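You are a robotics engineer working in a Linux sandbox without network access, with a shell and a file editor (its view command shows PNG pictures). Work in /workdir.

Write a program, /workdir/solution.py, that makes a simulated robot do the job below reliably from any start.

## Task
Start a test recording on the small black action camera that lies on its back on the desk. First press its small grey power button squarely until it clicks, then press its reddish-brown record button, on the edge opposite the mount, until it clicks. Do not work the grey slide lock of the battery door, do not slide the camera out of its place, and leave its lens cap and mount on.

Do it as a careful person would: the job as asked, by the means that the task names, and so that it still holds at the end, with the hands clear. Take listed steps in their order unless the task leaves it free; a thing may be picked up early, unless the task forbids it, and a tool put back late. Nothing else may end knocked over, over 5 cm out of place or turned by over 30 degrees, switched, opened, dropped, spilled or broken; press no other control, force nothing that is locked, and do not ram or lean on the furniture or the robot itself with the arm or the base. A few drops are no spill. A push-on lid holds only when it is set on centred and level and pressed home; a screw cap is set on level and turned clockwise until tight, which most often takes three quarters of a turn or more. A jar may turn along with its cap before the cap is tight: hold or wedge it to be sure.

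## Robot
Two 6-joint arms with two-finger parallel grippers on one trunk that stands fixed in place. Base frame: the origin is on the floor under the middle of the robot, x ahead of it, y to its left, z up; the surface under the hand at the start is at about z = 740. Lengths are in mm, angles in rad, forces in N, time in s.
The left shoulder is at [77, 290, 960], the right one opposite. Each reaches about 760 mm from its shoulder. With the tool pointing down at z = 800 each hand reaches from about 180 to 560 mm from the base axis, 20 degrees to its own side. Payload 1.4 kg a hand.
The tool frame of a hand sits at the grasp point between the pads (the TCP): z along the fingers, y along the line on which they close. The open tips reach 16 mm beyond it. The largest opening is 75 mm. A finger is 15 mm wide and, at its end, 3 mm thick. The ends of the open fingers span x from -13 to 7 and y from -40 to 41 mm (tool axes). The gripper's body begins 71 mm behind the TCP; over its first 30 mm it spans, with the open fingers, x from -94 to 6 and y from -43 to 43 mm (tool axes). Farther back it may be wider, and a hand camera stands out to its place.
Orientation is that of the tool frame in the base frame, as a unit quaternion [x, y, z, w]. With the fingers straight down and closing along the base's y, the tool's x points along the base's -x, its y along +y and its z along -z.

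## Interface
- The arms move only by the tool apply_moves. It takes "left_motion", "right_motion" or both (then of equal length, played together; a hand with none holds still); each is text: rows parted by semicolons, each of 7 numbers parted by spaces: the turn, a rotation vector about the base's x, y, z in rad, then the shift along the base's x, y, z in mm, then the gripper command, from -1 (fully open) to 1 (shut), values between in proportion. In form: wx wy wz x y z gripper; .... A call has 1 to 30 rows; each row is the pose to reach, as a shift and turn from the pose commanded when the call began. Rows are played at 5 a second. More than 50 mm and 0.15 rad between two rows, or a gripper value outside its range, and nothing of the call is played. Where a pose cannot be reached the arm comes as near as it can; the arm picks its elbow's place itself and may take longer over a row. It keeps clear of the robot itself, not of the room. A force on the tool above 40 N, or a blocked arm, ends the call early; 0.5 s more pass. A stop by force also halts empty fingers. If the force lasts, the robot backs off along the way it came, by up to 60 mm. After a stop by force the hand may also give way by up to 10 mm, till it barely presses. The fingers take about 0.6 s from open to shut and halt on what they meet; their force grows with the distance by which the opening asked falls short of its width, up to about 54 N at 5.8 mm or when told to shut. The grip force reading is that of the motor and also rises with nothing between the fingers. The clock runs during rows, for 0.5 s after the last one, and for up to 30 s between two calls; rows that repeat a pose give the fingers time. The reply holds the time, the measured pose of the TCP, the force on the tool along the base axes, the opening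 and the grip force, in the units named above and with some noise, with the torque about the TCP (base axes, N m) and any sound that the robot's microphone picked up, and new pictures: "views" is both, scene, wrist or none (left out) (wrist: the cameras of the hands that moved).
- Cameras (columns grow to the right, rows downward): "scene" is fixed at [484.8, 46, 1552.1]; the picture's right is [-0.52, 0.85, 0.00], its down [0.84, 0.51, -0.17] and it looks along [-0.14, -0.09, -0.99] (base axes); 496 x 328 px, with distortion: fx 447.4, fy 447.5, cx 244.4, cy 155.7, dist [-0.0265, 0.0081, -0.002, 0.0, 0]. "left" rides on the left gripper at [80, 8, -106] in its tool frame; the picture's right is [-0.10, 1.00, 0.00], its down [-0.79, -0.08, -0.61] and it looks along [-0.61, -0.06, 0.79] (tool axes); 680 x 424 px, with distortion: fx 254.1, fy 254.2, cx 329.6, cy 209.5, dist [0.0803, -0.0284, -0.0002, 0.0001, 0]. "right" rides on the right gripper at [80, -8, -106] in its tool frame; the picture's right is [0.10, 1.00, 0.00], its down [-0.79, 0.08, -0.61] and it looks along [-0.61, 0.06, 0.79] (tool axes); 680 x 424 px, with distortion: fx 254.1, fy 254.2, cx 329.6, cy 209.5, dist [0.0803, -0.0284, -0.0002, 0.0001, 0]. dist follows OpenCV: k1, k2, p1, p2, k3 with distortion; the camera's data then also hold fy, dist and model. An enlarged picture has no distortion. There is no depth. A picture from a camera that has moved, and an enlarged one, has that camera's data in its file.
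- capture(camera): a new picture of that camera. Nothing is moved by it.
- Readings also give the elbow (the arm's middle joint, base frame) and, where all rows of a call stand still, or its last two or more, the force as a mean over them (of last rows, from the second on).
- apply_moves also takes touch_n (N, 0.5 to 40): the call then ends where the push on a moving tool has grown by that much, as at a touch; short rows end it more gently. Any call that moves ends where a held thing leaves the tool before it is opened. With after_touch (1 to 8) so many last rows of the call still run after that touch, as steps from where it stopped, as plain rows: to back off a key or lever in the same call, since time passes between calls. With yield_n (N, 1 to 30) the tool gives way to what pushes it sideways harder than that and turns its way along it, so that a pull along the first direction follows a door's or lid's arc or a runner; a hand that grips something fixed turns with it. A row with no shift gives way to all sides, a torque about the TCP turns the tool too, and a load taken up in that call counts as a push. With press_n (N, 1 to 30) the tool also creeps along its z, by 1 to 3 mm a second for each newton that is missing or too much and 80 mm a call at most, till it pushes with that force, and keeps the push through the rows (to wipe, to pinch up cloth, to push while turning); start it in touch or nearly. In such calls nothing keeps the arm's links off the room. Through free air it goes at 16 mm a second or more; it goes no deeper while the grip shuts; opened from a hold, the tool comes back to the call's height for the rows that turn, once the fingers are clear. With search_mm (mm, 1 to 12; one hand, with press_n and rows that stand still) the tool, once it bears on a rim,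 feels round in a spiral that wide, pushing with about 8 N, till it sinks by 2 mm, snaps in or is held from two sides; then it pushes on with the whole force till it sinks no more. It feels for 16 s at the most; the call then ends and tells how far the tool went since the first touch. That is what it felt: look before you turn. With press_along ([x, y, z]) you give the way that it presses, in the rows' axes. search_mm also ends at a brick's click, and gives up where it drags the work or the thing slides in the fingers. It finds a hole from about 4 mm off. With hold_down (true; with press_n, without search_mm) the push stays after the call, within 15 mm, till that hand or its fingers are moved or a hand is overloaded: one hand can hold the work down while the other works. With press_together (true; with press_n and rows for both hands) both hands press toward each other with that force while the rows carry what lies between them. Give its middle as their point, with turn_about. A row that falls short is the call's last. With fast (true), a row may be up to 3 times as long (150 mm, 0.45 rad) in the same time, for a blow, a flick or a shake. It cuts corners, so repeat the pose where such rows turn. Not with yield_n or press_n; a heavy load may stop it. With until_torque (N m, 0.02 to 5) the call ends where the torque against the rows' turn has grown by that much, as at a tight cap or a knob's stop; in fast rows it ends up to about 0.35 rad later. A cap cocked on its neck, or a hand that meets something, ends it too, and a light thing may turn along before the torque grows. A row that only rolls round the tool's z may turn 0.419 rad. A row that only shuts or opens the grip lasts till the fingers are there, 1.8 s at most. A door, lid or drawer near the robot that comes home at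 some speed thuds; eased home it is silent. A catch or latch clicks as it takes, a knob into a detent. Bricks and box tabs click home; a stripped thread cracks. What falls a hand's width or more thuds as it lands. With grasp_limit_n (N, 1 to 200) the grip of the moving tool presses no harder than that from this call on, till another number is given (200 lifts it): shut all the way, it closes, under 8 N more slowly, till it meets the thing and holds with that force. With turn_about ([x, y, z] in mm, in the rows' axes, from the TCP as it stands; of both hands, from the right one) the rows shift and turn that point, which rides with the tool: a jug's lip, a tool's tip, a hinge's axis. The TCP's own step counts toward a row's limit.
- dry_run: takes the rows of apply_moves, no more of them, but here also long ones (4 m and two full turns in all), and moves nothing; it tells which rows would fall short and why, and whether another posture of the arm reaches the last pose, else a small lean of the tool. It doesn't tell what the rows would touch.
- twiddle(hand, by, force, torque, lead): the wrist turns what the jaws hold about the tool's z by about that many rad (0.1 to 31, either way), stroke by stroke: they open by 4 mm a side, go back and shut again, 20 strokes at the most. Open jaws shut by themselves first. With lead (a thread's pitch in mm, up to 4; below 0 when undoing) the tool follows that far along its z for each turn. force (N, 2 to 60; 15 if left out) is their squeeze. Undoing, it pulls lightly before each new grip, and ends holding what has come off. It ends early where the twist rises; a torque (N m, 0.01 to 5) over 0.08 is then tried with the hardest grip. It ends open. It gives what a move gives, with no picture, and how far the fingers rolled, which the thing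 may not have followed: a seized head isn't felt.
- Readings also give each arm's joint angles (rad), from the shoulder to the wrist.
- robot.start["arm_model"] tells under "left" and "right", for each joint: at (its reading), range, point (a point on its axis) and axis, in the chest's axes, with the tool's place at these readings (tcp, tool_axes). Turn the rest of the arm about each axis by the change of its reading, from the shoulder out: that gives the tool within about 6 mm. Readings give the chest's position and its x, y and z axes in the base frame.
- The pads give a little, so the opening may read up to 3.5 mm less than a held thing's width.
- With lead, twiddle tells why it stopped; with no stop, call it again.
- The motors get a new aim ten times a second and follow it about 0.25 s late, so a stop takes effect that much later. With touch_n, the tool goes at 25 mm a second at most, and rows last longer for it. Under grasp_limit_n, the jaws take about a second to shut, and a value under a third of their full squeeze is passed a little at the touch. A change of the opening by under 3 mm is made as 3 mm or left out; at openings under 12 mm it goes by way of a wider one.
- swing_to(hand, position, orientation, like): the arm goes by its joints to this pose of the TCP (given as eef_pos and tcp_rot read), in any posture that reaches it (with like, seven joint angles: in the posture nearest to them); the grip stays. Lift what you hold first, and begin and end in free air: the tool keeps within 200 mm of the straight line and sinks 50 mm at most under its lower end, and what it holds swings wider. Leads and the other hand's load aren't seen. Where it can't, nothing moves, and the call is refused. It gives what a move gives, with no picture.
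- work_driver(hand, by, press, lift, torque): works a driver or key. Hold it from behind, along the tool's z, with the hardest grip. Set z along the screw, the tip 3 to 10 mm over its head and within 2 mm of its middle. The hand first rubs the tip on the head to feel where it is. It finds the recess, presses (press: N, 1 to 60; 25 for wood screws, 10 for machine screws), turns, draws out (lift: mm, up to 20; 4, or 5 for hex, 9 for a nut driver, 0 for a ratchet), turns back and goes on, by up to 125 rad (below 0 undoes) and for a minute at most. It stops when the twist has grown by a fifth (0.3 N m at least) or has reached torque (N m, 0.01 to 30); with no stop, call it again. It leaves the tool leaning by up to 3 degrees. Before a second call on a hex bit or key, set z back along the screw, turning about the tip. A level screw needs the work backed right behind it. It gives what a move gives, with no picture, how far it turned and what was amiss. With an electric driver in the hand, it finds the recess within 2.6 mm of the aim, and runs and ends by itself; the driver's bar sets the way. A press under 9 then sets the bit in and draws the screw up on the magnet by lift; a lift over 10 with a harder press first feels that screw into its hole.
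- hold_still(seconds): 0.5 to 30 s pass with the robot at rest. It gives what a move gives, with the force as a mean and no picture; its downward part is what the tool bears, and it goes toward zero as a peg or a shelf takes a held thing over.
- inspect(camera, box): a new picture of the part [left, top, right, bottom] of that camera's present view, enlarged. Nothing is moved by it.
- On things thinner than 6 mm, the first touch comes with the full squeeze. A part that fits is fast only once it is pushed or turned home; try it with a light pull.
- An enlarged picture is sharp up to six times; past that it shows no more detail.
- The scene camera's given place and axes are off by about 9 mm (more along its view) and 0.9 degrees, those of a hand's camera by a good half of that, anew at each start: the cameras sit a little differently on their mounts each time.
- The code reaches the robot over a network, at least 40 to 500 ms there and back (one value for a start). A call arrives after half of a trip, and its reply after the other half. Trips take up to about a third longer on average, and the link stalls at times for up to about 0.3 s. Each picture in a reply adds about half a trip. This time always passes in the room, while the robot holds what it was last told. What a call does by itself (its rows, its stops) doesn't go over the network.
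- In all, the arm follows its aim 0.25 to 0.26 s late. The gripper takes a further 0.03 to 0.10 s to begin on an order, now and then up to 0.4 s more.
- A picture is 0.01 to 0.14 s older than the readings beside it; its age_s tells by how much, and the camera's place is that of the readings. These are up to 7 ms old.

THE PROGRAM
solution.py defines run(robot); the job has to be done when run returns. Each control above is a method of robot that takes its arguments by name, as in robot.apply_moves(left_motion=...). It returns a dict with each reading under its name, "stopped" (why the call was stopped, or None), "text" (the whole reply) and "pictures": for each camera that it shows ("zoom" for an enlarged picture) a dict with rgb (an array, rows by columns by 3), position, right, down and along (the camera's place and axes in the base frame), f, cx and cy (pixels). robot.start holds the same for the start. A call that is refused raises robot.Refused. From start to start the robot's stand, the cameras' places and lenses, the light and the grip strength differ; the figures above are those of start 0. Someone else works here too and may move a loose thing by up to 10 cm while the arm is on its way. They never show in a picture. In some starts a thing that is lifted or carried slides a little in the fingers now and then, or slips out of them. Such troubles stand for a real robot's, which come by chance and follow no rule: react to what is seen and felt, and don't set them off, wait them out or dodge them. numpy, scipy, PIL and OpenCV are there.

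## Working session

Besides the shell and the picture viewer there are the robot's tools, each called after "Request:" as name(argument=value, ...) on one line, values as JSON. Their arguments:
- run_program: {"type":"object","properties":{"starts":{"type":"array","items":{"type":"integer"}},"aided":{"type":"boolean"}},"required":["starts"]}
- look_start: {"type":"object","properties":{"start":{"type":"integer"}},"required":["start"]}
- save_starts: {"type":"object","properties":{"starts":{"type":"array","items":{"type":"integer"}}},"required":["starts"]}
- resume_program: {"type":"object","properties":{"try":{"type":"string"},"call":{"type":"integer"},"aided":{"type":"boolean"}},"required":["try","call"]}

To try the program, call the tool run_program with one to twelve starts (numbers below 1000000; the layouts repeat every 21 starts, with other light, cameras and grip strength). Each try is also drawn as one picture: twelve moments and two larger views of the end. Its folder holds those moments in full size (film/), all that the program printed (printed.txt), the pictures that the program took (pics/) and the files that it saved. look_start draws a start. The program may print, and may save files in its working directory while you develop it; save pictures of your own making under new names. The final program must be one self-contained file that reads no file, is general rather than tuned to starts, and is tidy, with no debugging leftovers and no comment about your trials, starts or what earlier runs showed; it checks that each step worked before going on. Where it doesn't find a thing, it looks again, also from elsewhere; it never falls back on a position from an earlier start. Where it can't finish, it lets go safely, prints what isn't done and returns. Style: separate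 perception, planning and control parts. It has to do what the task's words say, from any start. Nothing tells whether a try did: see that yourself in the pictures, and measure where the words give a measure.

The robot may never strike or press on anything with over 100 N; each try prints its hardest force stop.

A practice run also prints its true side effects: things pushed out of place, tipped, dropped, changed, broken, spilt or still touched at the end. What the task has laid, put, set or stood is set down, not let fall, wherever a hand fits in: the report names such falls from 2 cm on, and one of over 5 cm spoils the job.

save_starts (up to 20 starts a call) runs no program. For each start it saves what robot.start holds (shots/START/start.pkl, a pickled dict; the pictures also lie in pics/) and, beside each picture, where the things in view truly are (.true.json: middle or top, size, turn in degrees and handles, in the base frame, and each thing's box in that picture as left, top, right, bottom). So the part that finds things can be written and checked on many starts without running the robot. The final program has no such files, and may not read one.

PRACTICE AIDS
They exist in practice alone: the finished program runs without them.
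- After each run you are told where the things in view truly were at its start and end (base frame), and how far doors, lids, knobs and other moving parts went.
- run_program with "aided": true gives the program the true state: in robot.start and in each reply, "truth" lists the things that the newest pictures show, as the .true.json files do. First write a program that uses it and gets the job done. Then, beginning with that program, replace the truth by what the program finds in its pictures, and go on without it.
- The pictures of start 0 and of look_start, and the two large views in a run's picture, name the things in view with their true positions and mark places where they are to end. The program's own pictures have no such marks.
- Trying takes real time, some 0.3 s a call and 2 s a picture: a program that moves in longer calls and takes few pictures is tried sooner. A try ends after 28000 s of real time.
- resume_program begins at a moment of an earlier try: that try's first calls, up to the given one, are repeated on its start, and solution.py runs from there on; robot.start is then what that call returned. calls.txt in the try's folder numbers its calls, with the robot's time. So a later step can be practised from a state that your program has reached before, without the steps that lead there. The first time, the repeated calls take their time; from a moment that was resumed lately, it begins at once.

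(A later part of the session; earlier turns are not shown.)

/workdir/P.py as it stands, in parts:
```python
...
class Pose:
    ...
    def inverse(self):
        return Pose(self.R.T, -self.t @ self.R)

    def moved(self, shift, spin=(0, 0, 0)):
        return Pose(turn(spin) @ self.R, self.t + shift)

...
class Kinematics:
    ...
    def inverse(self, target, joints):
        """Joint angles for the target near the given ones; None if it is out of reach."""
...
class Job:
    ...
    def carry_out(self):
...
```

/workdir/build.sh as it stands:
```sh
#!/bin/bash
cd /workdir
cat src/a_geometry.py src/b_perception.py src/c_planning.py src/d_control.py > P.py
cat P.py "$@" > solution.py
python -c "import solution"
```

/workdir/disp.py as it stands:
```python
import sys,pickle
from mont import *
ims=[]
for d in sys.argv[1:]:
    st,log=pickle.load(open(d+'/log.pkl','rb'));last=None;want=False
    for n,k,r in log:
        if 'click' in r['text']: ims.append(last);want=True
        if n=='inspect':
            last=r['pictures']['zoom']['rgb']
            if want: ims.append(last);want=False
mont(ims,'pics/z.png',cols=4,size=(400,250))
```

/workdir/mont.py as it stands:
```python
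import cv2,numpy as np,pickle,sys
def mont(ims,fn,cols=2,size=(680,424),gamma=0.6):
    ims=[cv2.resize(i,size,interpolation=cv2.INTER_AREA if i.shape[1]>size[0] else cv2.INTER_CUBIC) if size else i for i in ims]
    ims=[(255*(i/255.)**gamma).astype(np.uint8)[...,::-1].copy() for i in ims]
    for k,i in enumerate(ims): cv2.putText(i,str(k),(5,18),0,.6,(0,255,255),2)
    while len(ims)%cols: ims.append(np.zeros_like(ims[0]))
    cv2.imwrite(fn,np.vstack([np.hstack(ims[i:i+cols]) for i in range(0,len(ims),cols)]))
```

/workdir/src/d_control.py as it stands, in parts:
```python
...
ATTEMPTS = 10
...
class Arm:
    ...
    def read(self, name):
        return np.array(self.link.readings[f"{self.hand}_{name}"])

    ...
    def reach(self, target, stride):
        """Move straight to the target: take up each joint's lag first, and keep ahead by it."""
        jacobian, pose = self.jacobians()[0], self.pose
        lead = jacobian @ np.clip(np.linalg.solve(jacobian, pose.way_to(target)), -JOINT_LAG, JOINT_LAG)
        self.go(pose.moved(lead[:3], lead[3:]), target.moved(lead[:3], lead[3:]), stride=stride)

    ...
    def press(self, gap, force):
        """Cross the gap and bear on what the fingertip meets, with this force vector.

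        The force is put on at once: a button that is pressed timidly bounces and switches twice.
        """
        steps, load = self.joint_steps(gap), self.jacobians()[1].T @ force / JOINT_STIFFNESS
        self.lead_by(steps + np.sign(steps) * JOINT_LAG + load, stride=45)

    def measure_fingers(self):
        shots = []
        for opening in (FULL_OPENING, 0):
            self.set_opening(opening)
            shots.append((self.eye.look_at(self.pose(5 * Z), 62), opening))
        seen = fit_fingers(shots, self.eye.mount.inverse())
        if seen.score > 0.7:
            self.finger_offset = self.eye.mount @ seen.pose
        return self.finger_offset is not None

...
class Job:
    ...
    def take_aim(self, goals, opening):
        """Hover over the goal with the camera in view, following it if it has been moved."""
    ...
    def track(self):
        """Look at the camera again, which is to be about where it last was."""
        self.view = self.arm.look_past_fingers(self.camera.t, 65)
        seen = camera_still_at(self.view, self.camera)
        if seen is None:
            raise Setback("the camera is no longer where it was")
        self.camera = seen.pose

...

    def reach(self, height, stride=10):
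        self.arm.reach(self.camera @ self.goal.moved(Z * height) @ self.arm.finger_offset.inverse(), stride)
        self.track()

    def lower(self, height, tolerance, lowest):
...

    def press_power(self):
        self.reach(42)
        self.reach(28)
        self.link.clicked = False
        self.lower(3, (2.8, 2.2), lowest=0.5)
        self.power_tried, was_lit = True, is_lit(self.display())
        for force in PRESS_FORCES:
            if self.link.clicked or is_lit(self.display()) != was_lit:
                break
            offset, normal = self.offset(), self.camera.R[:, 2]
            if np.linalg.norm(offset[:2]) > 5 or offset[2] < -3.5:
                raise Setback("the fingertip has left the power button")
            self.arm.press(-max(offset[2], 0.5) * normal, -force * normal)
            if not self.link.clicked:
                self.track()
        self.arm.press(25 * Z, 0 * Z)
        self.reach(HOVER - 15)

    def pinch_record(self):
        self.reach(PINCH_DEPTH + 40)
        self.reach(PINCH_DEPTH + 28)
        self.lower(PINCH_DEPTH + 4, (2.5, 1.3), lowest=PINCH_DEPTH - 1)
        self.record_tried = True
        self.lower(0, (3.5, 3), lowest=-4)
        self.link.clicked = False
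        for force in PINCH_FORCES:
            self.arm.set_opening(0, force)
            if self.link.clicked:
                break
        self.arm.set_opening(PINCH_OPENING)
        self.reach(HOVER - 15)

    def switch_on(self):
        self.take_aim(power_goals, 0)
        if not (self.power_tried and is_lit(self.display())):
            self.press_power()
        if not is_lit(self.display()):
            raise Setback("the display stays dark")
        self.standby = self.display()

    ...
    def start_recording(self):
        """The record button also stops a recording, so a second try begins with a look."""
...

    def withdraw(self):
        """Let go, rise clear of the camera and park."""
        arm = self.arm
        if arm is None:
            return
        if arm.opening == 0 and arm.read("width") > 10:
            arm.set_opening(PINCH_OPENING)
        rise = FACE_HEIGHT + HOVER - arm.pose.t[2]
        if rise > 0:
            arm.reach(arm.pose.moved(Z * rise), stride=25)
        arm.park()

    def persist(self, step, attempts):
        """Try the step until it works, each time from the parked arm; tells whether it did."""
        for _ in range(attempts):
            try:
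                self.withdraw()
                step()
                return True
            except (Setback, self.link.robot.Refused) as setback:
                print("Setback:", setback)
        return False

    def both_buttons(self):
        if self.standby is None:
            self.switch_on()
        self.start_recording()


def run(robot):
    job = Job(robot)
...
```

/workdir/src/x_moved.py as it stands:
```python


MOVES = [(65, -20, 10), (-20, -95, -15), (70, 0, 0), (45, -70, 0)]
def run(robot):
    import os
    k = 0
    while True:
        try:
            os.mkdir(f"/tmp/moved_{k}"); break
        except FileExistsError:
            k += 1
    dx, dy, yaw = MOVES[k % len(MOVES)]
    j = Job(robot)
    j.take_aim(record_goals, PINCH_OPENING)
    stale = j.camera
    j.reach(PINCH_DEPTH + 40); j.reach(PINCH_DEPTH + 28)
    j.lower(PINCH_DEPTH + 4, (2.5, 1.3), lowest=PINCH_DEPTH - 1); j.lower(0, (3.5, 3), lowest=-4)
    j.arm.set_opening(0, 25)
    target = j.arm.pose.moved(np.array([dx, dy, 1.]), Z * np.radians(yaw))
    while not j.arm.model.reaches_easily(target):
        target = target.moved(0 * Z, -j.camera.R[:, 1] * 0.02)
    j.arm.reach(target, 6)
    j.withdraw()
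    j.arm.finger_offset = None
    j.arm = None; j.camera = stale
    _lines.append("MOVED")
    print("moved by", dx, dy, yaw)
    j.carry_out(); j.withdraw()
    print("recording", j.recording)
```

```bash
cd /workdir && python - <<'EOF'
import re
p='src/d_control.py'
s=open(p).read()
s=s.replace('''    def reach(self, height, stride=10):
        self.arm.reach(self.camera @ self.goal.moved(Z * height) @ self.arm.finger_offset.inverse(), stride)
        self.track()
''','''    def reach(self, height):
        """Go to this height over the goal, and look again."""
        self.arm.reach(self.camera @ self.goal.moved(Z * height) @ self.arm.finger_offset.inverse(), stride=10)
        self.track()
''')
s=s.replace('''    def measure_fingers(self):
''','''    def let_up(self):
        """Leave a button briskly, so that it springs back cleanly."""
        self.press(gap=25 * Z, force=np.zeros(3))

    def measure_fingers(self):
''')
s=s.replace('''        self.arm.press(25 * Z, 0 * Z)
''','''        self.arm.let_up()
''')
s=s.replace('''    def press_power(self):
''','''    def press_power(self):
        """Press the power button from just above it, harder each time until it clicks."""
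''')
s=s.replace('''    def pinch_record(self):
''','''    def pinch_record(self):
        """Straddle the camera and squeeze the record button, harder each time until it clicks."""
''')
s=s.replace('''    def withdraw(self):
''','''    def both_buttons(self):
        if self.standby is None:
            self.switch_on()
        self.start_recording()

    def withdraw(self):
''')
i=s.index('    def persist(self')
s=s[:i]+'''    def persist(self, attempts, *steps):
        """Take the steps, from the first again after each setback; tells whether they worked."""
        for _ in range(attempts):
            try:
                for step in steps:
                    step()
                return True
            except (Setback, self.link.robot.Refused) as setback:
                print("Setback:", setback)
        return False


def run(robot):
    job = Job(robot)
    try:
        recording = job.persist(ATTEMPTS, job.withdraw, job.switch_on, job.start_recording)
    finally:
        clear = job.persist(3, job.withdraw)
    if recording:
        print("Done: the camera is on and recording.")
    elif job.standby is not None:
        print("Not done: the camera was switched on, but no recording was seen to start.")
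    else:
        print("Not done: the camera was not seen to be on, and no recording was started.")
    if not clear:
        print("Not done: the arm could not be parked.")
'''
s=s.replace('''    def both_buttons(self):
        if self.standby is None:
            self.switch_on()
        self.start_recording()

''','')
s=s.replace('''    def switch_on(self):
        self.take_aim(power_goals, 0)
''','''    def switch_on(self):
        """The power button also switches off, so a second try presses only if the display is dark."""
        if self.standby is not None:
            return
        self.take_aim(power_goals, 0)
''')
open(p,'w').write(s)
p='src/x_moved.py'
s=open(p).read()
s=s.replace('''    j.carry_out(); j.withdraw()
    print("recording", j.recording)
''','''    print("recording", j.persist(ATTEMPTS, j.withdraw, j.switch_on, j.start_recording)); j.withdraw()
''')
open(p,'w').write(s)
EOF
sed -n '/def display/,$p' src/d_control.py; ./build.sh src/z_dev.py
```

```text
    def display(self):
        return display_image(self.view, self.camera)

    def press_power(self):
        """Press the power button from just above it, harder each time until it clicks."""
        self.reach(42)
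        self.reach(28)
        self.link.clicked = False
        self.lower(3, (2.8, 2.2), lowest=0.5)
        self.power_tried, was_lit = True, is_lit(self.display())
        for force in PRESS_FORCES:
            if self.link.clicked or is_lit(self.display()) != was_lit:
                break
            offset, normal = self.offset(), self.camera.R[:, 2]
            if np.linalg.norm(offset[:2]) > 5 or offset[2] < -3.5:
                raise Setback("the fingertip has left the power button")
            self.arm.press(-max(offset[2], 0.5) * normal, -force * normal)
            if not self.link.clicked:
                self.track()
        self.arm.let_up()
        self.reach(HOVER - 15)

    def pinch_record(self):
        """Straddle the camera and squeeze the record button, harder each time until it clicks."""
        self.reach(PINCH_DEPTH + 40)
        self.reach(PINCH_DEPTH + 28)
        self.lower(PINCH_DEPTH + 4, (2.5, 1.3), lowest=PINCH_DEPTH - 1)
        self.record_tried = True
        self.lower(0, (3.5, 3), lowest=-4)
        self.link.clicked = False
        for force in PINCH_FORCES:
            self.arm.set_opening(0, force)
            if self.link.clicked:
                break
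        self.arm.set_opening(PINCH_OPENING)
        self.reach(HOVER - 15)

    def switch_on(self):
        """The power button also switches off, so a second try presses only if the display is dark."""
        if self.standby is not None:
            return
        self.take_aim(power_goals, 0)
        if not (self.power_tried and is_lit(self.display())):
            self.press_power()
        if not is_lit(self.display()):
            raise Setback("the display stays dark")
        self.standby = self.display()

    def shows_recording(self):
        """Whether the display, seen from over the power button again, has left its standby text."""
        self.take_aim(power_goals, self.arm.opening)
        if not is_lit(self.display()):
            self.standby = None
            raise Setback("the display has gone dark")
        return not same_text(self.display(), self.standby)

    def start_recording(self):
        """The record button also stops a recording, so a second try begins with a look."""
        if self.record_tried and self.shows_recording():
            return
        self.take_aim(record_goals, PINCH_OPENING)
        self.pinch_record()
        if not self.shows_recording():
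            raise Setback("the display still shows standby")

    def withdraw(self):
        """Let go, rise clear of the camera and park."""
        arm = self.arm
        if arm is None:
            return
        if arm.opening == 0 and arm.read("width") > 10:
            arm.set_opening(PINCH_OPENING)
        rise = FACE_HEIGHT + HOVER - arm.pose.t[2]
        if rise > 0:
            arm.reach(arm.pose.moved(Z * rise), stride=25)
        arm.park()

    def persist(self, attempts, *steps):
        """Take the steps, from the first again after each setback; tells whether they worked."""
        for _ in range(attempts):
            try:
                for step in steps:
                    step()
                return True
            except (Setback, self.link.robot.Refused) as setback:
                print("Setback:", setback)
        return False


def run(robot):
    job = Job(robot)
    try:
        recording = job.persist(ATTEMPTS, job.withdraw, job.switch_on, job.start_recording)
    finally:
        clear = job.persist(3, job.withdraw)
    if recording:
        print("Done: the camera is on and recording.")
    elif job.standby is not None:
        print("Not done: the camera was switched on, but no recording was seen to start.")
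    else:
        print("Not done: the camera was not seen to be on, and no recording was started.")
    if not clear:
        print("Not done: the arm could not be parked.")
```

Request:
run_program(starts=[18,19,20,21,22,23])

```text
start 18: the program ran to its end; ended at 34 s after 30 calls; force stops 0; side effects: none; picture: runs/021_start18/film.png
truly, at the start (base frame, mm): black lens cap middle [533.0, 76.0, 771.0], turned -3.0 degrees; fitted adhesive base middle [552.0, 138.0, 758.0], turned -6.0 degrees; mount buckle middle [553.0, 131.0, 757.0], turned to 0.0 degrees (shut 0.0, open 50.0); tilting camera mount middle [551.0, 116.0, 756.0], turned -3.0 degrees; action camera middle [549.0, 84.0, 757.0], turned -3.0 degrees; mount thumb screw middle [574.0, 118.0, 757.0], turned to 0.0 degrees (shut 0.0, open 180.0); black storage case zip middle [620.0, -195.0, 767.0], slid to 0.0 (shut 104.0, open 0.0); housing buckle middle [695.0, -81.0, 757.0], turned to 0.0 degrees (shut 0.0, open -50.0); blue storage case zip middle [685.0, 157.0, 766.0], slid to 104.0 (shut 104.0, open 0.0); housing thumb screw middle [700.0, -55.0, 757.0], turned to 0.0 degrees (shut 0.0, open 180.0); parcel scale tare button middle [634.0, 415.0, 759.0], slid to -0.0 (shut 0.0, open 2.0); black storage case middle [693.0, -234.0, 758.0], turned -80.0 degrees; contents leaflet middle [714.0, -177.0, 740.0], its own corners [[662.0, -139.0, 740.0], [661.0, -213.0, 740.0], [766.0, -214.0, 740.0], [767.0, -140.0, 741.0]], 100% lying open
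truly, at the end (base frame, mm): camera power button middle [570.0, 92.0, 768.0], slid to -0.0 (shut 0.0, open 1.0); camera record button middle [565.0, 59.0, 752.0], slid to -0.0 (shut 0.0, open 1.0); fitted adhesive base middle [552.0, 138.0, 758.0], turned -6.0 degrees; mount buckle middle [553.0, 131.0, 757.0], turned to 0.0 degrees (shut 0.0, open 50.0); tilting camera mount middle [551.0, 116.0, 756.0], turned -3.0 degrees; black lens cap middle [533.0, 76.0, 771.0], turned -3.0 degrees; action camera middle [549.0, 84.0, 757.0], turned -3.0 degrees; mount thumb screw middle [574.0, 118.0, 757.0], turned to 0.0 degrees (shut 0.0, open 180.0); black storage case zip middle [620.0, -195.0, 767.0], slid to 0.0 (shut 104.0, open 0.0); battery door slide lock middle [583.0, 91.0, 766.0], slid to 0.0 (shut 0.0, open 5.0); parcel scale tare button middle [634.0, 415.0, 759.0], slid to -0.0 (shut 0.0, open 2.0); camera battery door middle [583.0, 81.0, 754.0], turned to 0.2 degrees (shut 0.0, open 90.0)
truly, parts that move: mount buckle turns from 0 (shut) to 50 (open) degrees: 0 at the start, 0 to 0 on the way, 0 at the end; mount thumb screw turns from 0 (shut) to 180 (open) degrees: 0 at the start, 0 to 0 on the way, 0 at the end; black storage case zip slides from 104 (shut) to 0 (open) mm: 0 at the start, 0 to 0 on the way, 0 at the end; housing buckle turns from 0 (shut) to -50 (open) degrees: 0 at the start, 0 to 0 on the way, 0 at the end; blue storage case zip slides from 104 (shut) to 0 (open) mm: 104 at the start, 104 to 104 on the way, 104 at the end; housing thumb screw turns from 0 (shut) to 180 (open) degrees: 0 at the start, 0 to 0 on the way, 0 at the end; parcel scale tare button slides from 0 (shut) to 2 (open) mm: -0 at the start, -0 to -0 on the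 way, -0 at the end; camera power button slides from 0 (shut) to 1 (open) mm: -0 at the start, -0 to 1.2 on the way, -0 at the end
Traceback (most recent call last):
  File "solution.py", line 951, in run
    _run(Proxy())
    ~~~~^^^^^^^^^
  File "solution.py", line 904, in run
    recording = job.persist(ATTEMPTS, job.withdraw, job.switch_on, job.start_recording)
  File "solution.py", line 894, in persist
    step()
    ~~~~^^
  File "solution.py", line 855, in switch_on
    self.press_power()
    ~~~~~~~~~~~~~~~~^^
  File "solution.py", line 831, in press_power
    self.arm.let_up()
    ~~~~~~~~~~~~~~~^^
  File "solution.py", line 696, in let_up
    self.press(gap=25 * Z, force=np.zeros(3))
    ~~~~~~~~~~^^^^^^^^^^^^^^^^^^^^^^^^^^^^^^^
  File "solution.py", line 922, in g
    r = f(self, *a, **k); after(self, r, *a); return r
                          ~~~~~^^^^^^^^^^^^^
TypeError: <lambda>() missing 2 required positional arguments: 'g' and 'f'

start 19: the program ran to its end; ended at 37 s after 30 calls; force stops 0; side effects: none; picture: runs/021_start19/film.png
truly, at the start (base frame, mm): camera power button middle [570.0, 42.0, 768.0], slid to -0.0 (shut 0.0, open 1.0); black lens cap middle [533.0, 26.0, 771.0], turned -3.0 degrees; action camera middle [549.0, 34.0, 757.0], turned -3.0 degrees; fitted adhesive base middle [552.0, 88.0, 758.0], turned -6.0 degrees; mount buckle middle [553.0, 81.0, 757.0], turned to 0.0 degrees (shut 0.0, open 50.0); tilting camera mount middle [551.0, 66.0, 756.0], turned -3.0 degrees; mount thumb screw middle [574.0, 68.0, 757.0], turned to 0.0 degrees (shut 0.0, open 180.0); black storage case zip middle [620.0, -245.0, 767.0], slid to 0.0 (shut 104.0, open 0.0); housing buckle middle [695.0, -131.0,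 757.0], turned to 0.0 degrees (shut 0.0, open -50.0); housing thumb screw middle [700.0, -105.0, 757.0], turned to 0.0 degrees (shut 0.0, open 180.0)
truly, at the end (base frame, mm): camera power button middle [570.0, 42.0, 768.0], slid to -0.0 (shut 0.0, open 1.0); camera record button middle [564.0, 9.0, 752.0], slid to -0.0 (shut 0.0, open 1.0); black storage case zip middle [620.0, -245.0, 767.0], slid to 0.0 (shut 104.0, open 0.0); fitted adhesive base middle [551.0, 88.0, 758.0], turned -6.0 degrees; mount buckle middle [553.0, 81.0, 757.0], turned to 0.0 degrees (shut 0.0, open 50.0); parcel scale tare button middle [634.0, 365.0, 759.0], slid to -0.0 (shut 0.0, open 2.0); tilting camera mount middle [550.0, 66.0, 756.0], turned -3.0 degrees; black lens cap middle [533.0, 26.0, 771.0], turned -3.0 degrees; mount thumb screw middle [574.0, 68.0, 757.0], turned to 0.0 degrees (shut 0.0, open 180.0); action camera middle [549.0, 34.0, 757.0], turned -3.0 degrees; battery door slide lock middle [583.0, 41.0, 766.0], slid to 0.0 (shut 0.0, open 5.0); camera battery door middle [583.0, 31.0, 754.0], turned to 0.2 degrees (shut 0.0, open 90.0)
truly, parts that move: camera power button slides from 0 (shut) to 1 (open) mm: -0 at the start, -0 to 1.2 on the way, -0 at the end; mount buckle turns from 0 (shut) to 50 (open) degrees: 0 at the start, 0 to 0 on the way, 0 at the end; mount thumb screw turns from 0 (shut) to 180 (open) degrees: 0 at the start, 0 to 0 on the way, 0 at the end; black storage case zip slides from 104 (shut) to 0 (open) mm: 0 at the start, 0 to 0 on the way, 0 at the end; housing buckle turns from 0 (shut) to -50 (open) degrees: 0 at the start, 0 to 0 on the way, 0 at the end; housing thumb screw turns from 0 (shut) to 180 (open) degrees: 0 at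 the start, 0 to 0 on the way, 0 at the end; parcel scale tare button slides from 0 (shut) to 2 (open) mm: -0 at the start, -0 to -0 on the way, -0 at the end; camera record button slides from 0 (shut) to 1 (open) mm: -0 at the start, -0 to -0 on the way, -0 at the end
Traceback (most recent call last):
  File "solution.py", line 951, in run
    _run(Proxy())
    ~~~~^^^^^^^^^
  File "solution.py", line 904, in run
    recording = job.persist(ATTEMPTS, job.withdraw, job.switch_on, job.start_recording)
  File "solution.py", line 894, in persist
    step()
    ~~~~^^
  File "solution.py", line 855, in switch_on
    self.press_power()
    ~~~~~~~~~~~~~~~~^^
  File "solution.py", line 831, in press_power
    self.arm.let_up()
    ~~~~~~~~~~~~~~~^^
  File "solution.py", line 696, in let_up
    self.press(gap=25 * Z, force=np.zeros(3))
    ~~~~~~~~~~^^^^^^^^^^^^^^^^^^^^^^^^^^^^^^^
  File "solution.py", line 922, in g
    r = f(self, *a, **k); after(self, r, *a); return r
                          ~~~~~^^^^^^^^^^^^^
TypeError: <lambda>() missing 2 required positional arguments: 'g' and 'f'

start 20: the program ran to its end; ended at 41 s after 30 calls; force stops 0; side effects: none; picture: runs/021_start20/film.png
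truly, at the start (base frame, mm): camera power button middle [570.0, 42.0, 768.0], slid to -0.0 (shut 0.0, open 1.0); black lens cap middle [533.0, 26.0, 771.0], turned -3.0 degrees; fitted adhesive base middle [552.0, 88.0, 758.0], turned -6.0 degrees; mount buckle middle [553.0, 81.0, 757.0], turned to 0.0 degrees (shut 0.0, open 50.0); tilting camera mount middle [551.0, 66.0, 756.0], turned -3.0 degrees; action camera middle [549.0, 34.0, 757.0], turned -3.0 degrees; mount thumb screw middle [574.0, 68.0, 757.0], turned to 0.0 degrees (shut 0.0, open 180.0); camera battery door middle [583.0, 31.0, 754.0], turned to 0.2 degrees (shut 0.0, open 90.0); black storage case zip middle [620.0, -245.0, 767.0], slid to 0.0 (shut 104.0, open 0.0); blue storage case zip middle [685.0, 107.0, 766.0], slid to 104.0 (shut 104.0, open 0.0)
truly, at the end (base frame, mm): camera power button middle [570.0, 42.0, 768.0], slid to -0.0 (shut 0.0, open 1.0); camera record button middle [565.0, 9.0, 752.0], slid to -0.0 (shut 0.0, open 1.0); black storage case zip middle [620.0, -245.0, 767.0], slid to 0.0 (shut 104.0, open 0.0); fitted adhesive base middle [551.0, 87.0, 758.0], turned -6.0 degrees; mount buckle middle [553.0, 81.0, 757.0], turned to 0.0 degrees (shut 0.0, open 50.0); parcel scale tare button middle [634.0, 365.0, 759.0], slid to -0.0 (shut 0.0, open 2.0); tilting camera mount middle [550.0, 66.0, 756.0], turned -3.0 degrees; black lens cap middle [533.0, 26.0, 771.0], turned -3.0 degrees; mount thumb screw middle [574.0, 68.0, 757.0], turned to 0.0 degrees (shut 0.0, open 180.0); action camera middle [549.0, 34.0, 757.0], turned -3.0 degrees; battery door slide lock middle [583.0, 41.0, 766.0], slid to 0.0 (shut 0.0, open 5.0); camera battery door middle [583.0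, 31.0, 754.0], turned to 0.2 degrees (shut 0.0, open 90.0)
truly, parts that move: camera power button slides from 0 (shut) to 1 (open) mm: -0 at the start, -0 to 1.2 on the way, -0 at the end; mount buckle turns from 0 (shut) to 50 (open) degrees: 0 at the start, 0 to 0 on the way, 0 at the end; mount thumb screw turns from 0 (shut) to 180 (open) degrees: 0 at the start, 0 to 0 on the way, 0 at the end; camera battery door turns from 0 (shut) to 90 (open) degrees: 0.2 at the start, 0.2 to 0.2 on the way, 0.2 at the end; black storage case zip slides from 104 (shut) to 0 (open) mm: 0 at the start, 0 to 0 on the way, 0 at the end; blue storage case zip slides from 104 (shut) to 0 (open) mm: 104 at the start, 104 to 104 on the way, 104 at the end; parcel scale tare button slides from 0 (shut) to 2 (open) mm: -0 at the start, -0 to -0 on the way, -0 at the end; camera record button slides from 0 (shut) to 1 (open) mm: -0 at the start, -0 to -0 on the way, -0 at the end
Traceback (most recent call last):
  File "solution.py", line 951, in run
    _run(Proxy())
    ~~~~^^^^^^^^^
  File "solution.py", line 904, in run
    recording = job.persist(ATTEMPTS, job.withdraw, job.switch_on, job.start_recording)
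  File "solution.py", line 894, in persist
    step()
    ~~~~^^
  File "solution.py", line 855, in switch_on
    self.press_power()
    ~~~~~~~~~~~~~~~~^^
  File "solution.py", line 831, in press_power
    self.arm.let_up()
    ~~~~~~~~~~~~~~~^^
  File "solution.py", line 696, in let_up
    self.press(gap=25 * Z, force=np.zeros(3))
    ~~~~~~~~~~^^^^^^^^^^^^^^^^^^^^^^^^^^^^^^^
  File "solution.py", line 922, in g
    r = f(self, *a, **k); after(self, r, *a); return r
                          ~~~~~^^^^^^^^^^^^^
TypeError: <lambda>() missing 2 required positional arguments: 'g' and 'f'

start 21: the program ran to its end; ended at 36 s after 30 calls; force stops 0; side effects: none; picture: runs/021_start21/film.png
truly, at the start (base frame, mm): camera power button middle [520.0, 42.0, 768.0], slid to -0.0 (shut 0.0, open 1.0); fitted adhesive base middle [502.0, 88.0, 758.0], turned -6.0 degrees; mount buckle middle [503.0, 81.0, 757.0], turned to 0.0 degrees (shut 0.0, open 50.0); black lens cap middle [483.0, 26.0, 771.0], turned -3.0 degrees; tilting camera mount middle [501.0, 66.0, 756.0], turned -3.0 degrees; mount thumb screw middle [524.0, 68.0, 757.0], turned to 0.0 degrees (shut 0.0, open 180.0); action camera middle [499.0, 34.0, 757.0], turned -3.0 degrees; camera battery door middle [533.0, 31.0, 754.0], turned to 0.2 degrees (shut 0.0, open 90.0); parcel scale tare button middle [584.0, 365.0, 759.0], slid to -0.0 (shut 0.0, open 2.0); blue storage case zip middle [635.0, 107.0, 766.0], slid to 104.0 (shut 104.0, open 0.0); black storage case zip middle [570.0, -245.0, 767.0], slid to 0.0 (shut 104.0, open 0.0); blue storage case lid middle [704.0, 154.0, 799.0], turned to -0.0 degrees (shut 0.0, open 180.0); housing buckle middle [645.0, -131.0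, 757.0], turned to 0.0 degrees (shut 0.0, open -50.0); blue storage case middle [703.0, 154.0, 758.0], turned -94.0 degrees; housing thumb screw middle [650.0, -105.0, 757.0], turned to 0.0 degrees (shut 0.0, open 180.0); black storage case middle [643.0, -284.0, 758.0], turned -80.0 degrees
truly, at the end (base frame, mm): camera power button middle [520.0, 42.0, 768.0], slid to -0.0 (shut 0.0, open 1.0); camera record button middle [514.0, 9.0, 752.0], slid to -0.0 (shut 0.0, open 1.0); black storage case zip middle [570.0, -245.0, 767.0], slid to 0.0 (shut 104.0, open 0.0); fitted adhesive base middle [501.0, 88.0, 758.0], turned -6.0 degrees; parcel scale tare button middle [584.0, 365.0, 759.0], slid to -0.0 (shut 0.0, open 2.0); mount buckle middle [503.0, 81.0, 757.0], turned to 0.0 degrees (shut 0.0, open 50.0); tilting camera mount middle [500.0, 66.0, 756.0], turned -3.0 degrees; black lens cap middle [483.0, 26.0, 771.0], turned -3.0 degrees; mount thumb screw middle [523.0, 68.0, 757.0], turned to 0.0 degrees (shut 0.0, open 180.0); action camera middle [499.0, 34.0, 757.0], turned -3.0 degrees; battery door slide lock middle [532.0, 41.0, 766.0], slid to 0.0 (shut 0.0, open 5.0); black storage case middle [643.0, -284.0, 758.0], turned -80.0 degrees; camera battery door middle [533.0, 32.0, 754.0], turned to 0.2 degrees (shut 0.0, open 90.0); steel pin middle [651.0, -322.0, 747.0], turned -70.0 degrees; blue storage case zip middle [635.0, 107.0, 766.0], slid to 104.0 (shut 104.0, open 0.0); contents leaflet middle [664.0, -227.0, 740.0], its own corners [[612.0, -189.0, 740.0], [611.0, -263.0, 740.0], [716.0, -264.0, 740.0], [717.0, -190.0, 741.0]], 100% lying open
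truly, parts that move: camera power button slides from 0 (shut) to 1 (open) mm: -0 at the start, -0 to 1.2 on the way, -0 at the end; mount buckle turns from 0 (shut) to 50 (open) degrees: 0 at the start, 0 to 0 on the way, 0 at the end; mount thumb screw turns from 0 (shut) to 180 (open) degrees: 0 at the start, 0 to 0 on the way, 0 at the end; camera battery door turns from 0 (shut) to 90 (open) degrees: 0.2 at the start, 0.2 to 0.2 on the way, 0.2 at the end; parcel scale tare button slides from 0 (shut) to 2 (open) mm: -0 at the start, -0 to -0 on the way, -0 at the end; blue storage case zip slides from 104 (shut) to 0 (open) mm: 104 at the start, 104 to 104 on the way, 104 at the end; black storage case zip slides from 104 (shut) to 0 (open) mm: 0 at the start, 0 to 0 on the way, 0 at the end; blue storage case lid turns from 0 (shut) to 180 (open) degrees: -0 at the start, -0 to -0 on the way, -0 at the end
Traceback (most recent call last):
  File "solution.py", line 951, in run
    _run(Proxy())
    ~~~~^^^^^^^^^
  File "solution.py", line 904, in run
    recording = job.persist(ATTEMPTS, job.withdraw, job.switch_on, job.start_recording)
  File "solution.py", line 894, in persist
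    step()
    ~~~~^^
  File "solution.py", line 855, in switch_on
    self.press_power()
    ~~~~~~~~~~~~~~~~^^
  File "solution.py", line 831, in press_power
    self.arm.let_up()
    ~~~~~~~~~~~~~~~^^
  File "solution.py", line 696, in let_up
    self.press(gap=25 * Z, force=np.zeros(3))
    ~~~~~~~~~~^^^^^^^^^^^^^^^^^^^^^^^^^^^^^^^
  File "solution.py", line 922, in g
    r = f(self, *a, **k); after(self, r, *a); return r
                          ~~~~~^^^^^^^^^^^^^
TypeError: <lambda>() missing 2 required positional arguments: 'g' and 'f'

start 22: the program ran to its end; ended at 49 s after 30 calls; force stops 0; side effects: none; picture: runs/021_start22/film.png
truly, at the start (base frame, mm): black lens cap middle [533.0, 76.0, 771.0], turned -3.0 degrees; action camera middle [549.0, 84.0, 757.0], turned -3.0 degrees; black storage case zip middle [620.0, -195.0, 767.0], slid to 0.0 (shut 104.0, open 0.0); fitted adhesive base middle [552.0, 138.0, 758.0], turned -6.0 degrees; tilting camera mount middle [551.0, 116.0, 756.0], turned -3.0 degrees; mount buckle middle [553.0, 131.0, 757.0], turned to 0.0 degrees (shut 0.0, open 50.0); mount thumb screw middle [574.0, 118.0, 757.0], turned to 0.0 degrees (shut 0.0, open 180.0); housing buckle middle [695.0, -81.0, 757.0], turned to 0.0 degrees (shut 0.0, open -50.0); housing thumb screw middle [700.0, -55.0, 757.0], turned to 0.0 degrees (shut 0.0, open 180.0); black storage case middle [693.0, -234.0, 758.0], turned -80.0 degrees
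truly, at the end (base frame, mm): camera power button middle [570.0, 92.0, 768.0], slid to -0.0 (shut 0.0, open 1.0); camera record button middle [564.0, 59.0, 752.0], slid to -0.0 (shut 0.0, open 1.0); fitted adhesive base middle [551.0, 138.0, 758.0], turned -6.0 degrees; mount buckle middle [552.0, 131.0, 757.0], turned to 0.1 degrees (shut 0.0, open 50.0); tilting camera mount middle [550.0, 116.0, 756.0], turned -3.0 degrees; black lens cap middle [533.0, 76.0, 771.0], turned -3.0 degrees; action camera middle [548.0, 84.0, 757.0], turned -3.0 degrees; mount thumb screw middle [573.0, 118.0, 757.0], turned to 0.0 degrees (shut 0.0, open 180.0); black storage case zip middle [620.0, -195.0, 767.0], slid to 0.0 (shut 104.0, open 0.0); battery door slide lock middle [582.0, 91.0, 766.0], slid to 0.0 (shut 0.0, open 5.0); parcel scale tare button middle [634.0, 415.0, 759.0], slid to -0.0 (shut 0.0, open 2.0); camera battery door middle [583.0, 82.0, 754.0], turned to 0.2 degrees (shut 0.0, open 90.0)
truly, parts that move: black storage case zip slides from 104 (shut) to 0 (open) mm: 0 at the start, 0 to 0 on the way, 0 at the end; mount buckle turns from 0 (shut) to 50 (open) degrees: 0 at the start, 0 to 0.1 on the way, 0.1 at the end; mount thumb screw turns from 0 (shut) to 180 (open) degrees: 0 at the start, 0 to 0 on the way, 0 at the end; housing buckle turns from 0 (shut) to -50 (open) degrees: 0 at the start, 0 to 0 on the way, 0 at the end; housing thumb screw turns from 0 (shut) to 180 (open) degrees: 0 at the start, 0 to 0 on the way, 0 at the end; parcel scale tare button slides from 0 (shut) to 2 (open) mm: -0 at the start, -0 to -0 on the way, -0 at the end; camera power button slides from 0 (shut) to 1 (open) mm: -0 at the start, -0 to 1.2 on the way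, -0 at the end; battery door slide lock slides from 0 (shut) to 5 (open) mm: 0 at the start, 0 to 0 on the way, 0 at the end
Traceback (most recent call last):
  File "solution.py", line 951, in run
    _run(Proxy())
    ~~~~^^^^^^^^^
  File "solution.py", line 904, in run
    recording = job.persist(ATTEMPTS, job.withdraw, job.switch_on, job.start_recording)
  File "solution.py", line 894, in persist
    step()
    ~~~~^^
  File "solution.py", line 855, in switch_on
    self.press_power()
    ~~~~~~~~~~~~~~~~^^
  File "solution.py", line 831, in press_power
    self.arm.let_up()
    ~~~~~~~~~~~~~~~^^
  File "solution.py", line 696, in let_up
    self.press(gap=25 * Z, force=np.zeros(3))
    ~~~~~~~~~~^^^^^^^^^^^^^^^^^^^^^^^^^^^^^^^
  File "solution.py", line 922, in g
    r = f(self, *a, **k); after(self, r, *a); return r
                          ~~~~~^^^^^^^^^^^^^
TypeError: <lambda>() missing 2 required positional arguments: 'g' and 'f'

start 23: the program ran to its end; ended at 34 s after 28 calls; force stops 0; side effects: none; picture: runs/021_start23/film.png
truly, at the start (base frame, mm): black lens cap middle [533.0, 26.0, 771.0], turned -3.0 degrees; fitted adhesive base middle [552.0, 88.0, 758.0], turned -6.0 degrees; mount buckle middle [553.0, 81.0, 757.0], turned to 0.0 degrees (shut 0.0, open 50.0); tilting camera mount middle [551.0, 66.0, 756.0], turned -3.0 degrees; action camera middle [549.0, 34.0, 757.0], turned -3.0 degrees; mount thumb screw middle [574.0, 68.0, 757.0], turned to 0.0 degrees (shut 0.0, open 180.0); black storage case zip middle [620.0, -245.0, 767.0], slid to 0.0 (shut 104.0, open 0.0); blue storage case zip middle [685.0, 107.0, 766.0], slid to 104.0 (shut 104.0, open 0.0)
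truly, at the end (base frame, mm): camera power button middle [570.0, 42.0, 768.0], slid to -0.0 (shut 0.0, open 1.0); camera record button middle [564.0, 9.0, 752.0], slid to -0.0 (shut 0.0, open 1.0); black storage case zip middle [620.0, -245.0, 767.0], slid to 0.0 (shut 104.0, open 0.0); fitted adhesive base middle [552.0, 88.0, 758.0], turned -6.0 degrees; mount buckle middle [553.0, 81.0, 757.0], turned to 0.0 degrees (shut 0.0, open 50.0); parcel scale tare button middle [634.0, 365.0, 759.0], slid to -0.0 (shut 0.0, open 2.0); tilting camera mount middle [550.0, 66.0, 756.0], turned -3.0 degrees; black lens cap middle [533.0, 26.0, 771.0], turned -3.0 degrees; mount thumb screw middle [574.0, 68.0, 757.0], turned to 0.0 degrees (shut 0.0, open 180.0); action camera middle [549.0, 34.0, 757.0], turned -3.0 degrees; battery door slide lock middle [583.0, 41.0, 766.0], slid to 0.0 (shut 0.0, open 5.0); camera battery door middle [583.0, 31.0, 754.0], turned to 0.2 degrees (shut 0.0, open 90.0)
truly, parts that move: mount buckle turns from 0 (shut) to 50 (open) degrees: 0 at the start, 0 to 0 on the way, 0 at the end; mount thumb screw turns from 0 (shut) to 180 (open) degrees: 0 at the start, 0 to 0 on the way, 0 at the end; black storage case zip slides from 104 (shut) to 0 (open) mm: 0 at the start, 0 to 0 on the way, 0 at the end; blue storage case zip slides from 104 (shut) to 0 (open) mm: 104 at the start, 104 to 104 on the way, 104 at the end; parcel scale tare button slides from 0 (shut) to 2 (open) mm: -0 at the start, -0 to -0 on the way, -0 at the end; camera power button slides from 0 (shut) to 1 (open) mm: -0 at the start, -0 to 1.2 on the way, -0 at the end; camera record button slides from 0 (shut) to 1 (open) mm: -0 at the start, -0 to -0 on the way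, -0 at the end; battery door slide lock slides from 0 (shut) to 5 (open) mm: 0 at the start, 0 to 0 on the way, 0 at the end
Traceback (most recent call last):
  File "solution.py", line 951, in run
    _run(Proxy())
    ~~~~^^^^^^^^^
  File "solution.py", line 904, in run
    recording = job.persist(ATTEMPTS, job.withdraw, job.switch_on, job.start_recording)
  File "solution.py", line 894, in persist
    step()
    ~~~~^^
  File "solution.py", line 855, in switch_on
    self.press_power()
    ~~~~~~~~~~~~~~~~^^
  File "solution.py", line 831, in press_power
    self.arm.let_up()
    ~~~~~~~~~~~~~~~^^
  File "solution.py", line 696, in let_up
    self.press(gap=25 * Z, force=np.zeros(3))
    ~~~~~~~~~~^^^^^^^^^^^^^^^^^^^^^^^^^^^^^^^
  File "solution.py", line 922, in g
    r = f(self, *a, **k); after(self, r, *a); return r
                          ~~~~~^^^^^^^^^^^^^
TypeError: <lambda>() missing 2 required positional arguments: 'g' and 'f'
```

```bash
cd /workdir && sed -i 's/after(self, r, \*a); return r/after(self, r, *a, *k.values()); return r/' src/z_dev.py && ./build.sh src/z_dev.py && grep -n "after(self" solution.py
```

```text
922:        r = f(self, *a, **k); after(self, r, *a, *k.values()); return r
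```

Request:
run_program(starts=[24])

```text
start 24: the program ran to its end; ended at 75 s after 64 calls; force stops 0; side effects: none; picture: runs/022_start24/film.png
truly, at the start (base frame, mm): camera power button middle [520.0, 42.0, 768.0], slid to -0.0 (shut 0.0, open 1.0); black lens cap middle [483.0, 25.0, 771.0], turned -3.0 degrees; fitted adhesive base middle [501.0, 87.0, 758.0], turned -6.0 degrees; mount buckle middle [503.0, 81.0, 757.0], turned to 0.0 degrees (shut 0.0, open 50.0); tilting camera mount middle [501.0, 66.0, 756.0], turned -3.0 degrees; action camera middle [499.0, 33.0, 757.0], turned -3.0 degrees; mount thumb screw middle [524.0, 67.0, 757.0], turned to 0.0 degrees (shut 0.0, open 180.0); blue storage case zip middle [635.0, 107.0, 766.0], slid to 104.0 (shut 104.0, open 0.0); black storage case zip middle [570.0, -245.0, 767.0], slid to 0.0 (shut 104.0, open 0.0); parcel scale tare button middle [584.0, 365.0, 759.0], slid to -0.0 (shut 0.0, open 2.0); blue storage case lid middle [704.0, 154.0, 799.0], turned to -0.0 degrees (shut 0.0, open 180.0)
truly, at the end (base frame, mm): camera power button middle [520.0, 43.0, 768.0], slid to -0.0 (shut 0.0, open 1.0); camera record button middle [515.0, 10.0, 752.0], slid to -0.0 (shut 0.0, open 1.0); black storage case zip middle [570.0, -245.0, 767.0], slid to 0.0 (shut 104.0, open 0.0); parcel scale tare button middle [584.0, 365.0, 759.0], slid to -0.0 (shut 0.0, open 2.0); fitted adhesive base middle [501.0, 88.0, 758.0], turned -5.0 degrees; mount buckle middle [502.0, 82.0, 757.0], turned to 0.0 degrees (shut 0.0, open 50.0); tilting camera mount middle [500.0, 67.0, 756.0], turned -2.0 degrees; black lens cap middle [483.0, 26.0, 771.0], turned -2.0 degrees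; mount thumb screw middle [523.0, 69.0, 757.0], turned to 0.0 degrees (shut 0.0, open 180.0); action camera middle [499.0, 34.0, 757.0], turned -2.0 degrees; battery door slide lock middle [532.0, 42.0, 766.0], slid to 0.0 (shut 0.0, open 5.0); black storage case middle [643.0, -284.0, 758.0], turned -80.0 degrees; camera battery door middle [533.0, 33.0, 754.0], turned to 0.2 degrees (shut 0.0, open 90.0); steel pin middle [651.0, -322.0, 747.0], turned -70.0 degrees; blue storage case zip middle [635.0, 107.0, 766.0], slid to 104.0 (shut 104.0, open 0.0); contents leaflet middle [664.0, -227.0, 740.0], its own corners [[612.0, -189.0, 740.0], [611.0, -263.0, 740.0], [716.0, -264.0, 740.0], [717.0, -190.0, 741.0]], 100% lying open
truly, parts that move: camera power button slides from 0 (shut) to 1 (open) mm: -0 at the start, -0 to 1.2 on the way, -0 at the end; mount buckle turns from 0 (shut) to 50 (open) degrees: 0 at the start, 0 to 0 on the way, 0 at the end; mount thumb screw turns from 0 (shut) to 180 (open) degrees: 0 at the start, 0 to 0 on the way, 0 at the end; blue storage case zip slides from 104 (shut) to 0 (open) mm: 104 at the start, 104 to 104 on the way, 104 at the end; black storage case zip slides from 104 (shut) to 0 (open) mm: 0 at the start, 0 to 0 on the way, 0 at the end; parcel scale tare button slides from 0 (shut) to 2 (open) mm: -0 at the start, -0 to -0 on the way, -0 at the end; blue storage case lid turns from 0 (shut) to 180 (open) degrees: -0 at the start, -0 to -0 on the way, -0 at the end; housing buckle turns from 0 (shut) to -50 (open) degrees: 0 at the start, 0 to 0 on the way, 0 at the end
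Done: the camera is on and recording.
```

```bash
cd /workdir && cat runs/022_start24/trace.txt | cut -c1-230; ls runs/022_start24/pics | tail; python disp.py runs/022_start24
```

```text
SEARCH [503.9  30.3 759.4]
FINGERS [1.4 1.2 1.3] [0.1 0.9 0.1]
tip [-2.1 -0.1 60.4] rot [0.6 0.9 0.3] 0.97 [1.  1.  0.9 1.  1. ] F [ 9.5 -4.7  0.4] lead [  1.  -14.4   0.   -3.8   3.8  -0.5] lit 1.02
AIM left 10 [498.1  21.7 768.9]
tip [-4.2 -1.7 36.8] rot [ 0.5  0.8 -0.2] 0.96 [1.  1.  0.9 1.  1. ] F [ 1.9 -1.1 -0.6] lead [ -4.  -13.1  -0.7  -5.7  -6.2  -6. ] lit 1.02
tip [-2.9 -0.3 25.9] rot [0.3 0.3 0. ] 0.96 [1.  1.  0.9 1.  1. ] F [ 2.8 -2.2  0.8] lead [-6.   3.5 -5.6 -0.4 -7.  -8. ] lit 1.02
tip [ 1.   0.6 15. ] rot [0.2 0.4 0.4] 0.97 [1.  1.  0.9 1.  1. ] F [-6.5  2.4  1. ] lead [-3.2 13.  -4.2 -2.4 -1.2 -1.1] lit 1.03
tip [ 1.8 -0.1 12.2] rot [0.1 0.2 0.4] 0.98 [1.  1.  0.9 1.  1. ] F [-0.4  0.4  2.1] lead [ 0.9 19.7 -6.9  3.3  0.4 -1.6] lit 1.03
tip [-0.   0.6  7.2] rot [0.4 0.8 0.4] 0.97 [1.  1.  0.9 1.  1. ] F [-1.2  0.7  1.2] lead [ 2.1 13.2 -1.6 -1.5 -1.  -2.2] lit 1.03
tip [ 0.8 -0.1  5.8] rot [0.3 0.7 0.3] 0.97 [1.  1.  0.9 1.  1. ] F [-1.3  0.9  1.4] lead [ 3.  17.4 -2.  -4.5 -0.1 -0.2] lit 1.02
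tip [-1.   0.4  1.8] rot [0.7 1.2 0.3] 0.98 [1.  1.  0.9 1.  1. ] F [-1.6  1.8  1.2] lead [ 1.  12.2 -0.2 -5.2 -1.4 -0.7] lit 1.03
LOWERED 3 [-1.   0.4  1.8]
HEARD click
PRESS 5.5 F [-2.4  0.8  6.4] click True
PRESS 0.0 F [ 3.  -1.6  0. ] click True
tip [-0.6  1.  63.6] rot [0.  0.1 0.1] 0.96 [1.  1.  0.9 1.  1. ] F [-0.3  0.2 -1.6] lead [  3.4 -16.    0.4  -1.9  -3.5   0.2] lit 2.66
tip [-2.2  0.2 62.1] rot [ 0.6  0.5 -0.2] 0.90 [0.6 1.  0.9 1.  1. ] F [ 8.1 -5.3 -0.1] lead [ -0.3 -21.6  16.5 -15.3   4.   -3.9] lit 2.53 ncc 0.99
AIM left 20 [499.2  24.5 768.6]
tip [-1.7 -1.4 51.1] rot [-0.   0.2 -0.1] 0.92 [0.7 1.  1.  1.  1. ] F [ 3.3 -2.2  0.2] lead [-2.8 -1.6  7.1 -6.6 -2.9 -1. ] lit 2.61 ncc 0.99
tip [-0.4 -0.3 41.1] rot [-0.   0.1 -0.1] 0.91 [0.6 1.  1.  1.  1. ] F [ 1.5 -0.7  0.9] lead [-3.3 15.5  1.6 -3.1  2.9 -0.5] lit 2.56 ncc 0.99
tip [-0.5  0.6 27.9] rot [0.3 0.8 0. ] 0.94 [0.8 1.  1.  1.  1. ] F [-4.9  3.4  0.2] lead [-2.5 11.7  1.1 -8.6  1.6 -1.6] lit 2.48 ncc 0.99
tip [-0. -0. 23.] rot [0.2 0.7 0.1] 0.96 [0.8 1.  1.  1.  1. ] F [-1.  -1.   0.7] lead [-2.1 17.9 -6.2  2.4  1.8 -2.1] lit 2.49 ncc 0.99
tip [-2.   0.9 16.4] rot [0.4 1.3 0.1] 0.98 [0.9 1.  1.  1.  1. ] F [-4.9  3.3  0.5] lead [-2.6 12.8 -8.1 -7.3  1.9 -1.8] lit 2.59 ncc 0.99
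LOWERED 15.5 [-2.   0.9 16.4]
tip [ 2.3 -1.8 11.4] rot [-0.   0.3  0.2] 0.97 [0.9 1.  1.  1.  1. ] F [-0.9  0.1  1.9] lead [-4.2 18.1 -5.   4.7 -0.5 -1.2] lit 2.54 ncc 0.99
tip [ 1.1 -0.4  7.2] rot [0.2 0.7 0.3] 0.98 [0.9 1.  1.  1.  1. ] F [-0.2 -0.1  1.5] lead [-4.7 17.3 -7.1 10.2 -0.5 -1.3] lit 2.59 ncc 0.98
tip [ 0.5 -0.4  1.7] rot [0.2 1.1 0.2] 0.95 [0.9 1.  0.9 1.  1. ] F [-6.   4.6  0. ] lead [-0.5  9.   1.5 -5.   2.1 -0.1] lit 2.65 ncc 0.99
tip [-0.8  0.3 -0.2] rot [0.3 1.3 0.3] 0.96 [0.9 1.  0.9 1.  1. ] F [-9.6  6.7  1.3] lead [-1.8 12.7 -2.4 -0.6 -0.  -1.9] lit 2.67 ncc 0.99
LOWERED 0 [-0.8  0.3 -0.2]
HEARD click
PINCH 5 w 45.9 f 7.7 click True
tip [ 0.2  0.6 62.7] rot [ 0.5  0.2 -0.6] 0.89 [0.7 1.  0.9 1.  1. ] F [ 1.7 -0.5 -1.1] lead [  2.7 -12.3 -10.    7.7   4.2  -0.9] lit 2.66 ncc 0.10
tip [ 2.8  1.3 69.3] rot [ 0.3 -0.4  0.6] 0.99 [1. 1. 1. 1. 1.] F [-1.7  0.4  0.8] lead [ 2.1 11.9  2.9 -1.8  1.4  2.7] lit 2.70 ncc 0.19
AIM left 6 [497.7  22.2 767.6]
063_zoom.json
063_zoom.png
065_zoom.json
065_zoom.png
070_zoom.json
070_zoom.png
073_zoom.json
073_zoom.png
075_zoom.json
075_zoom.png
```

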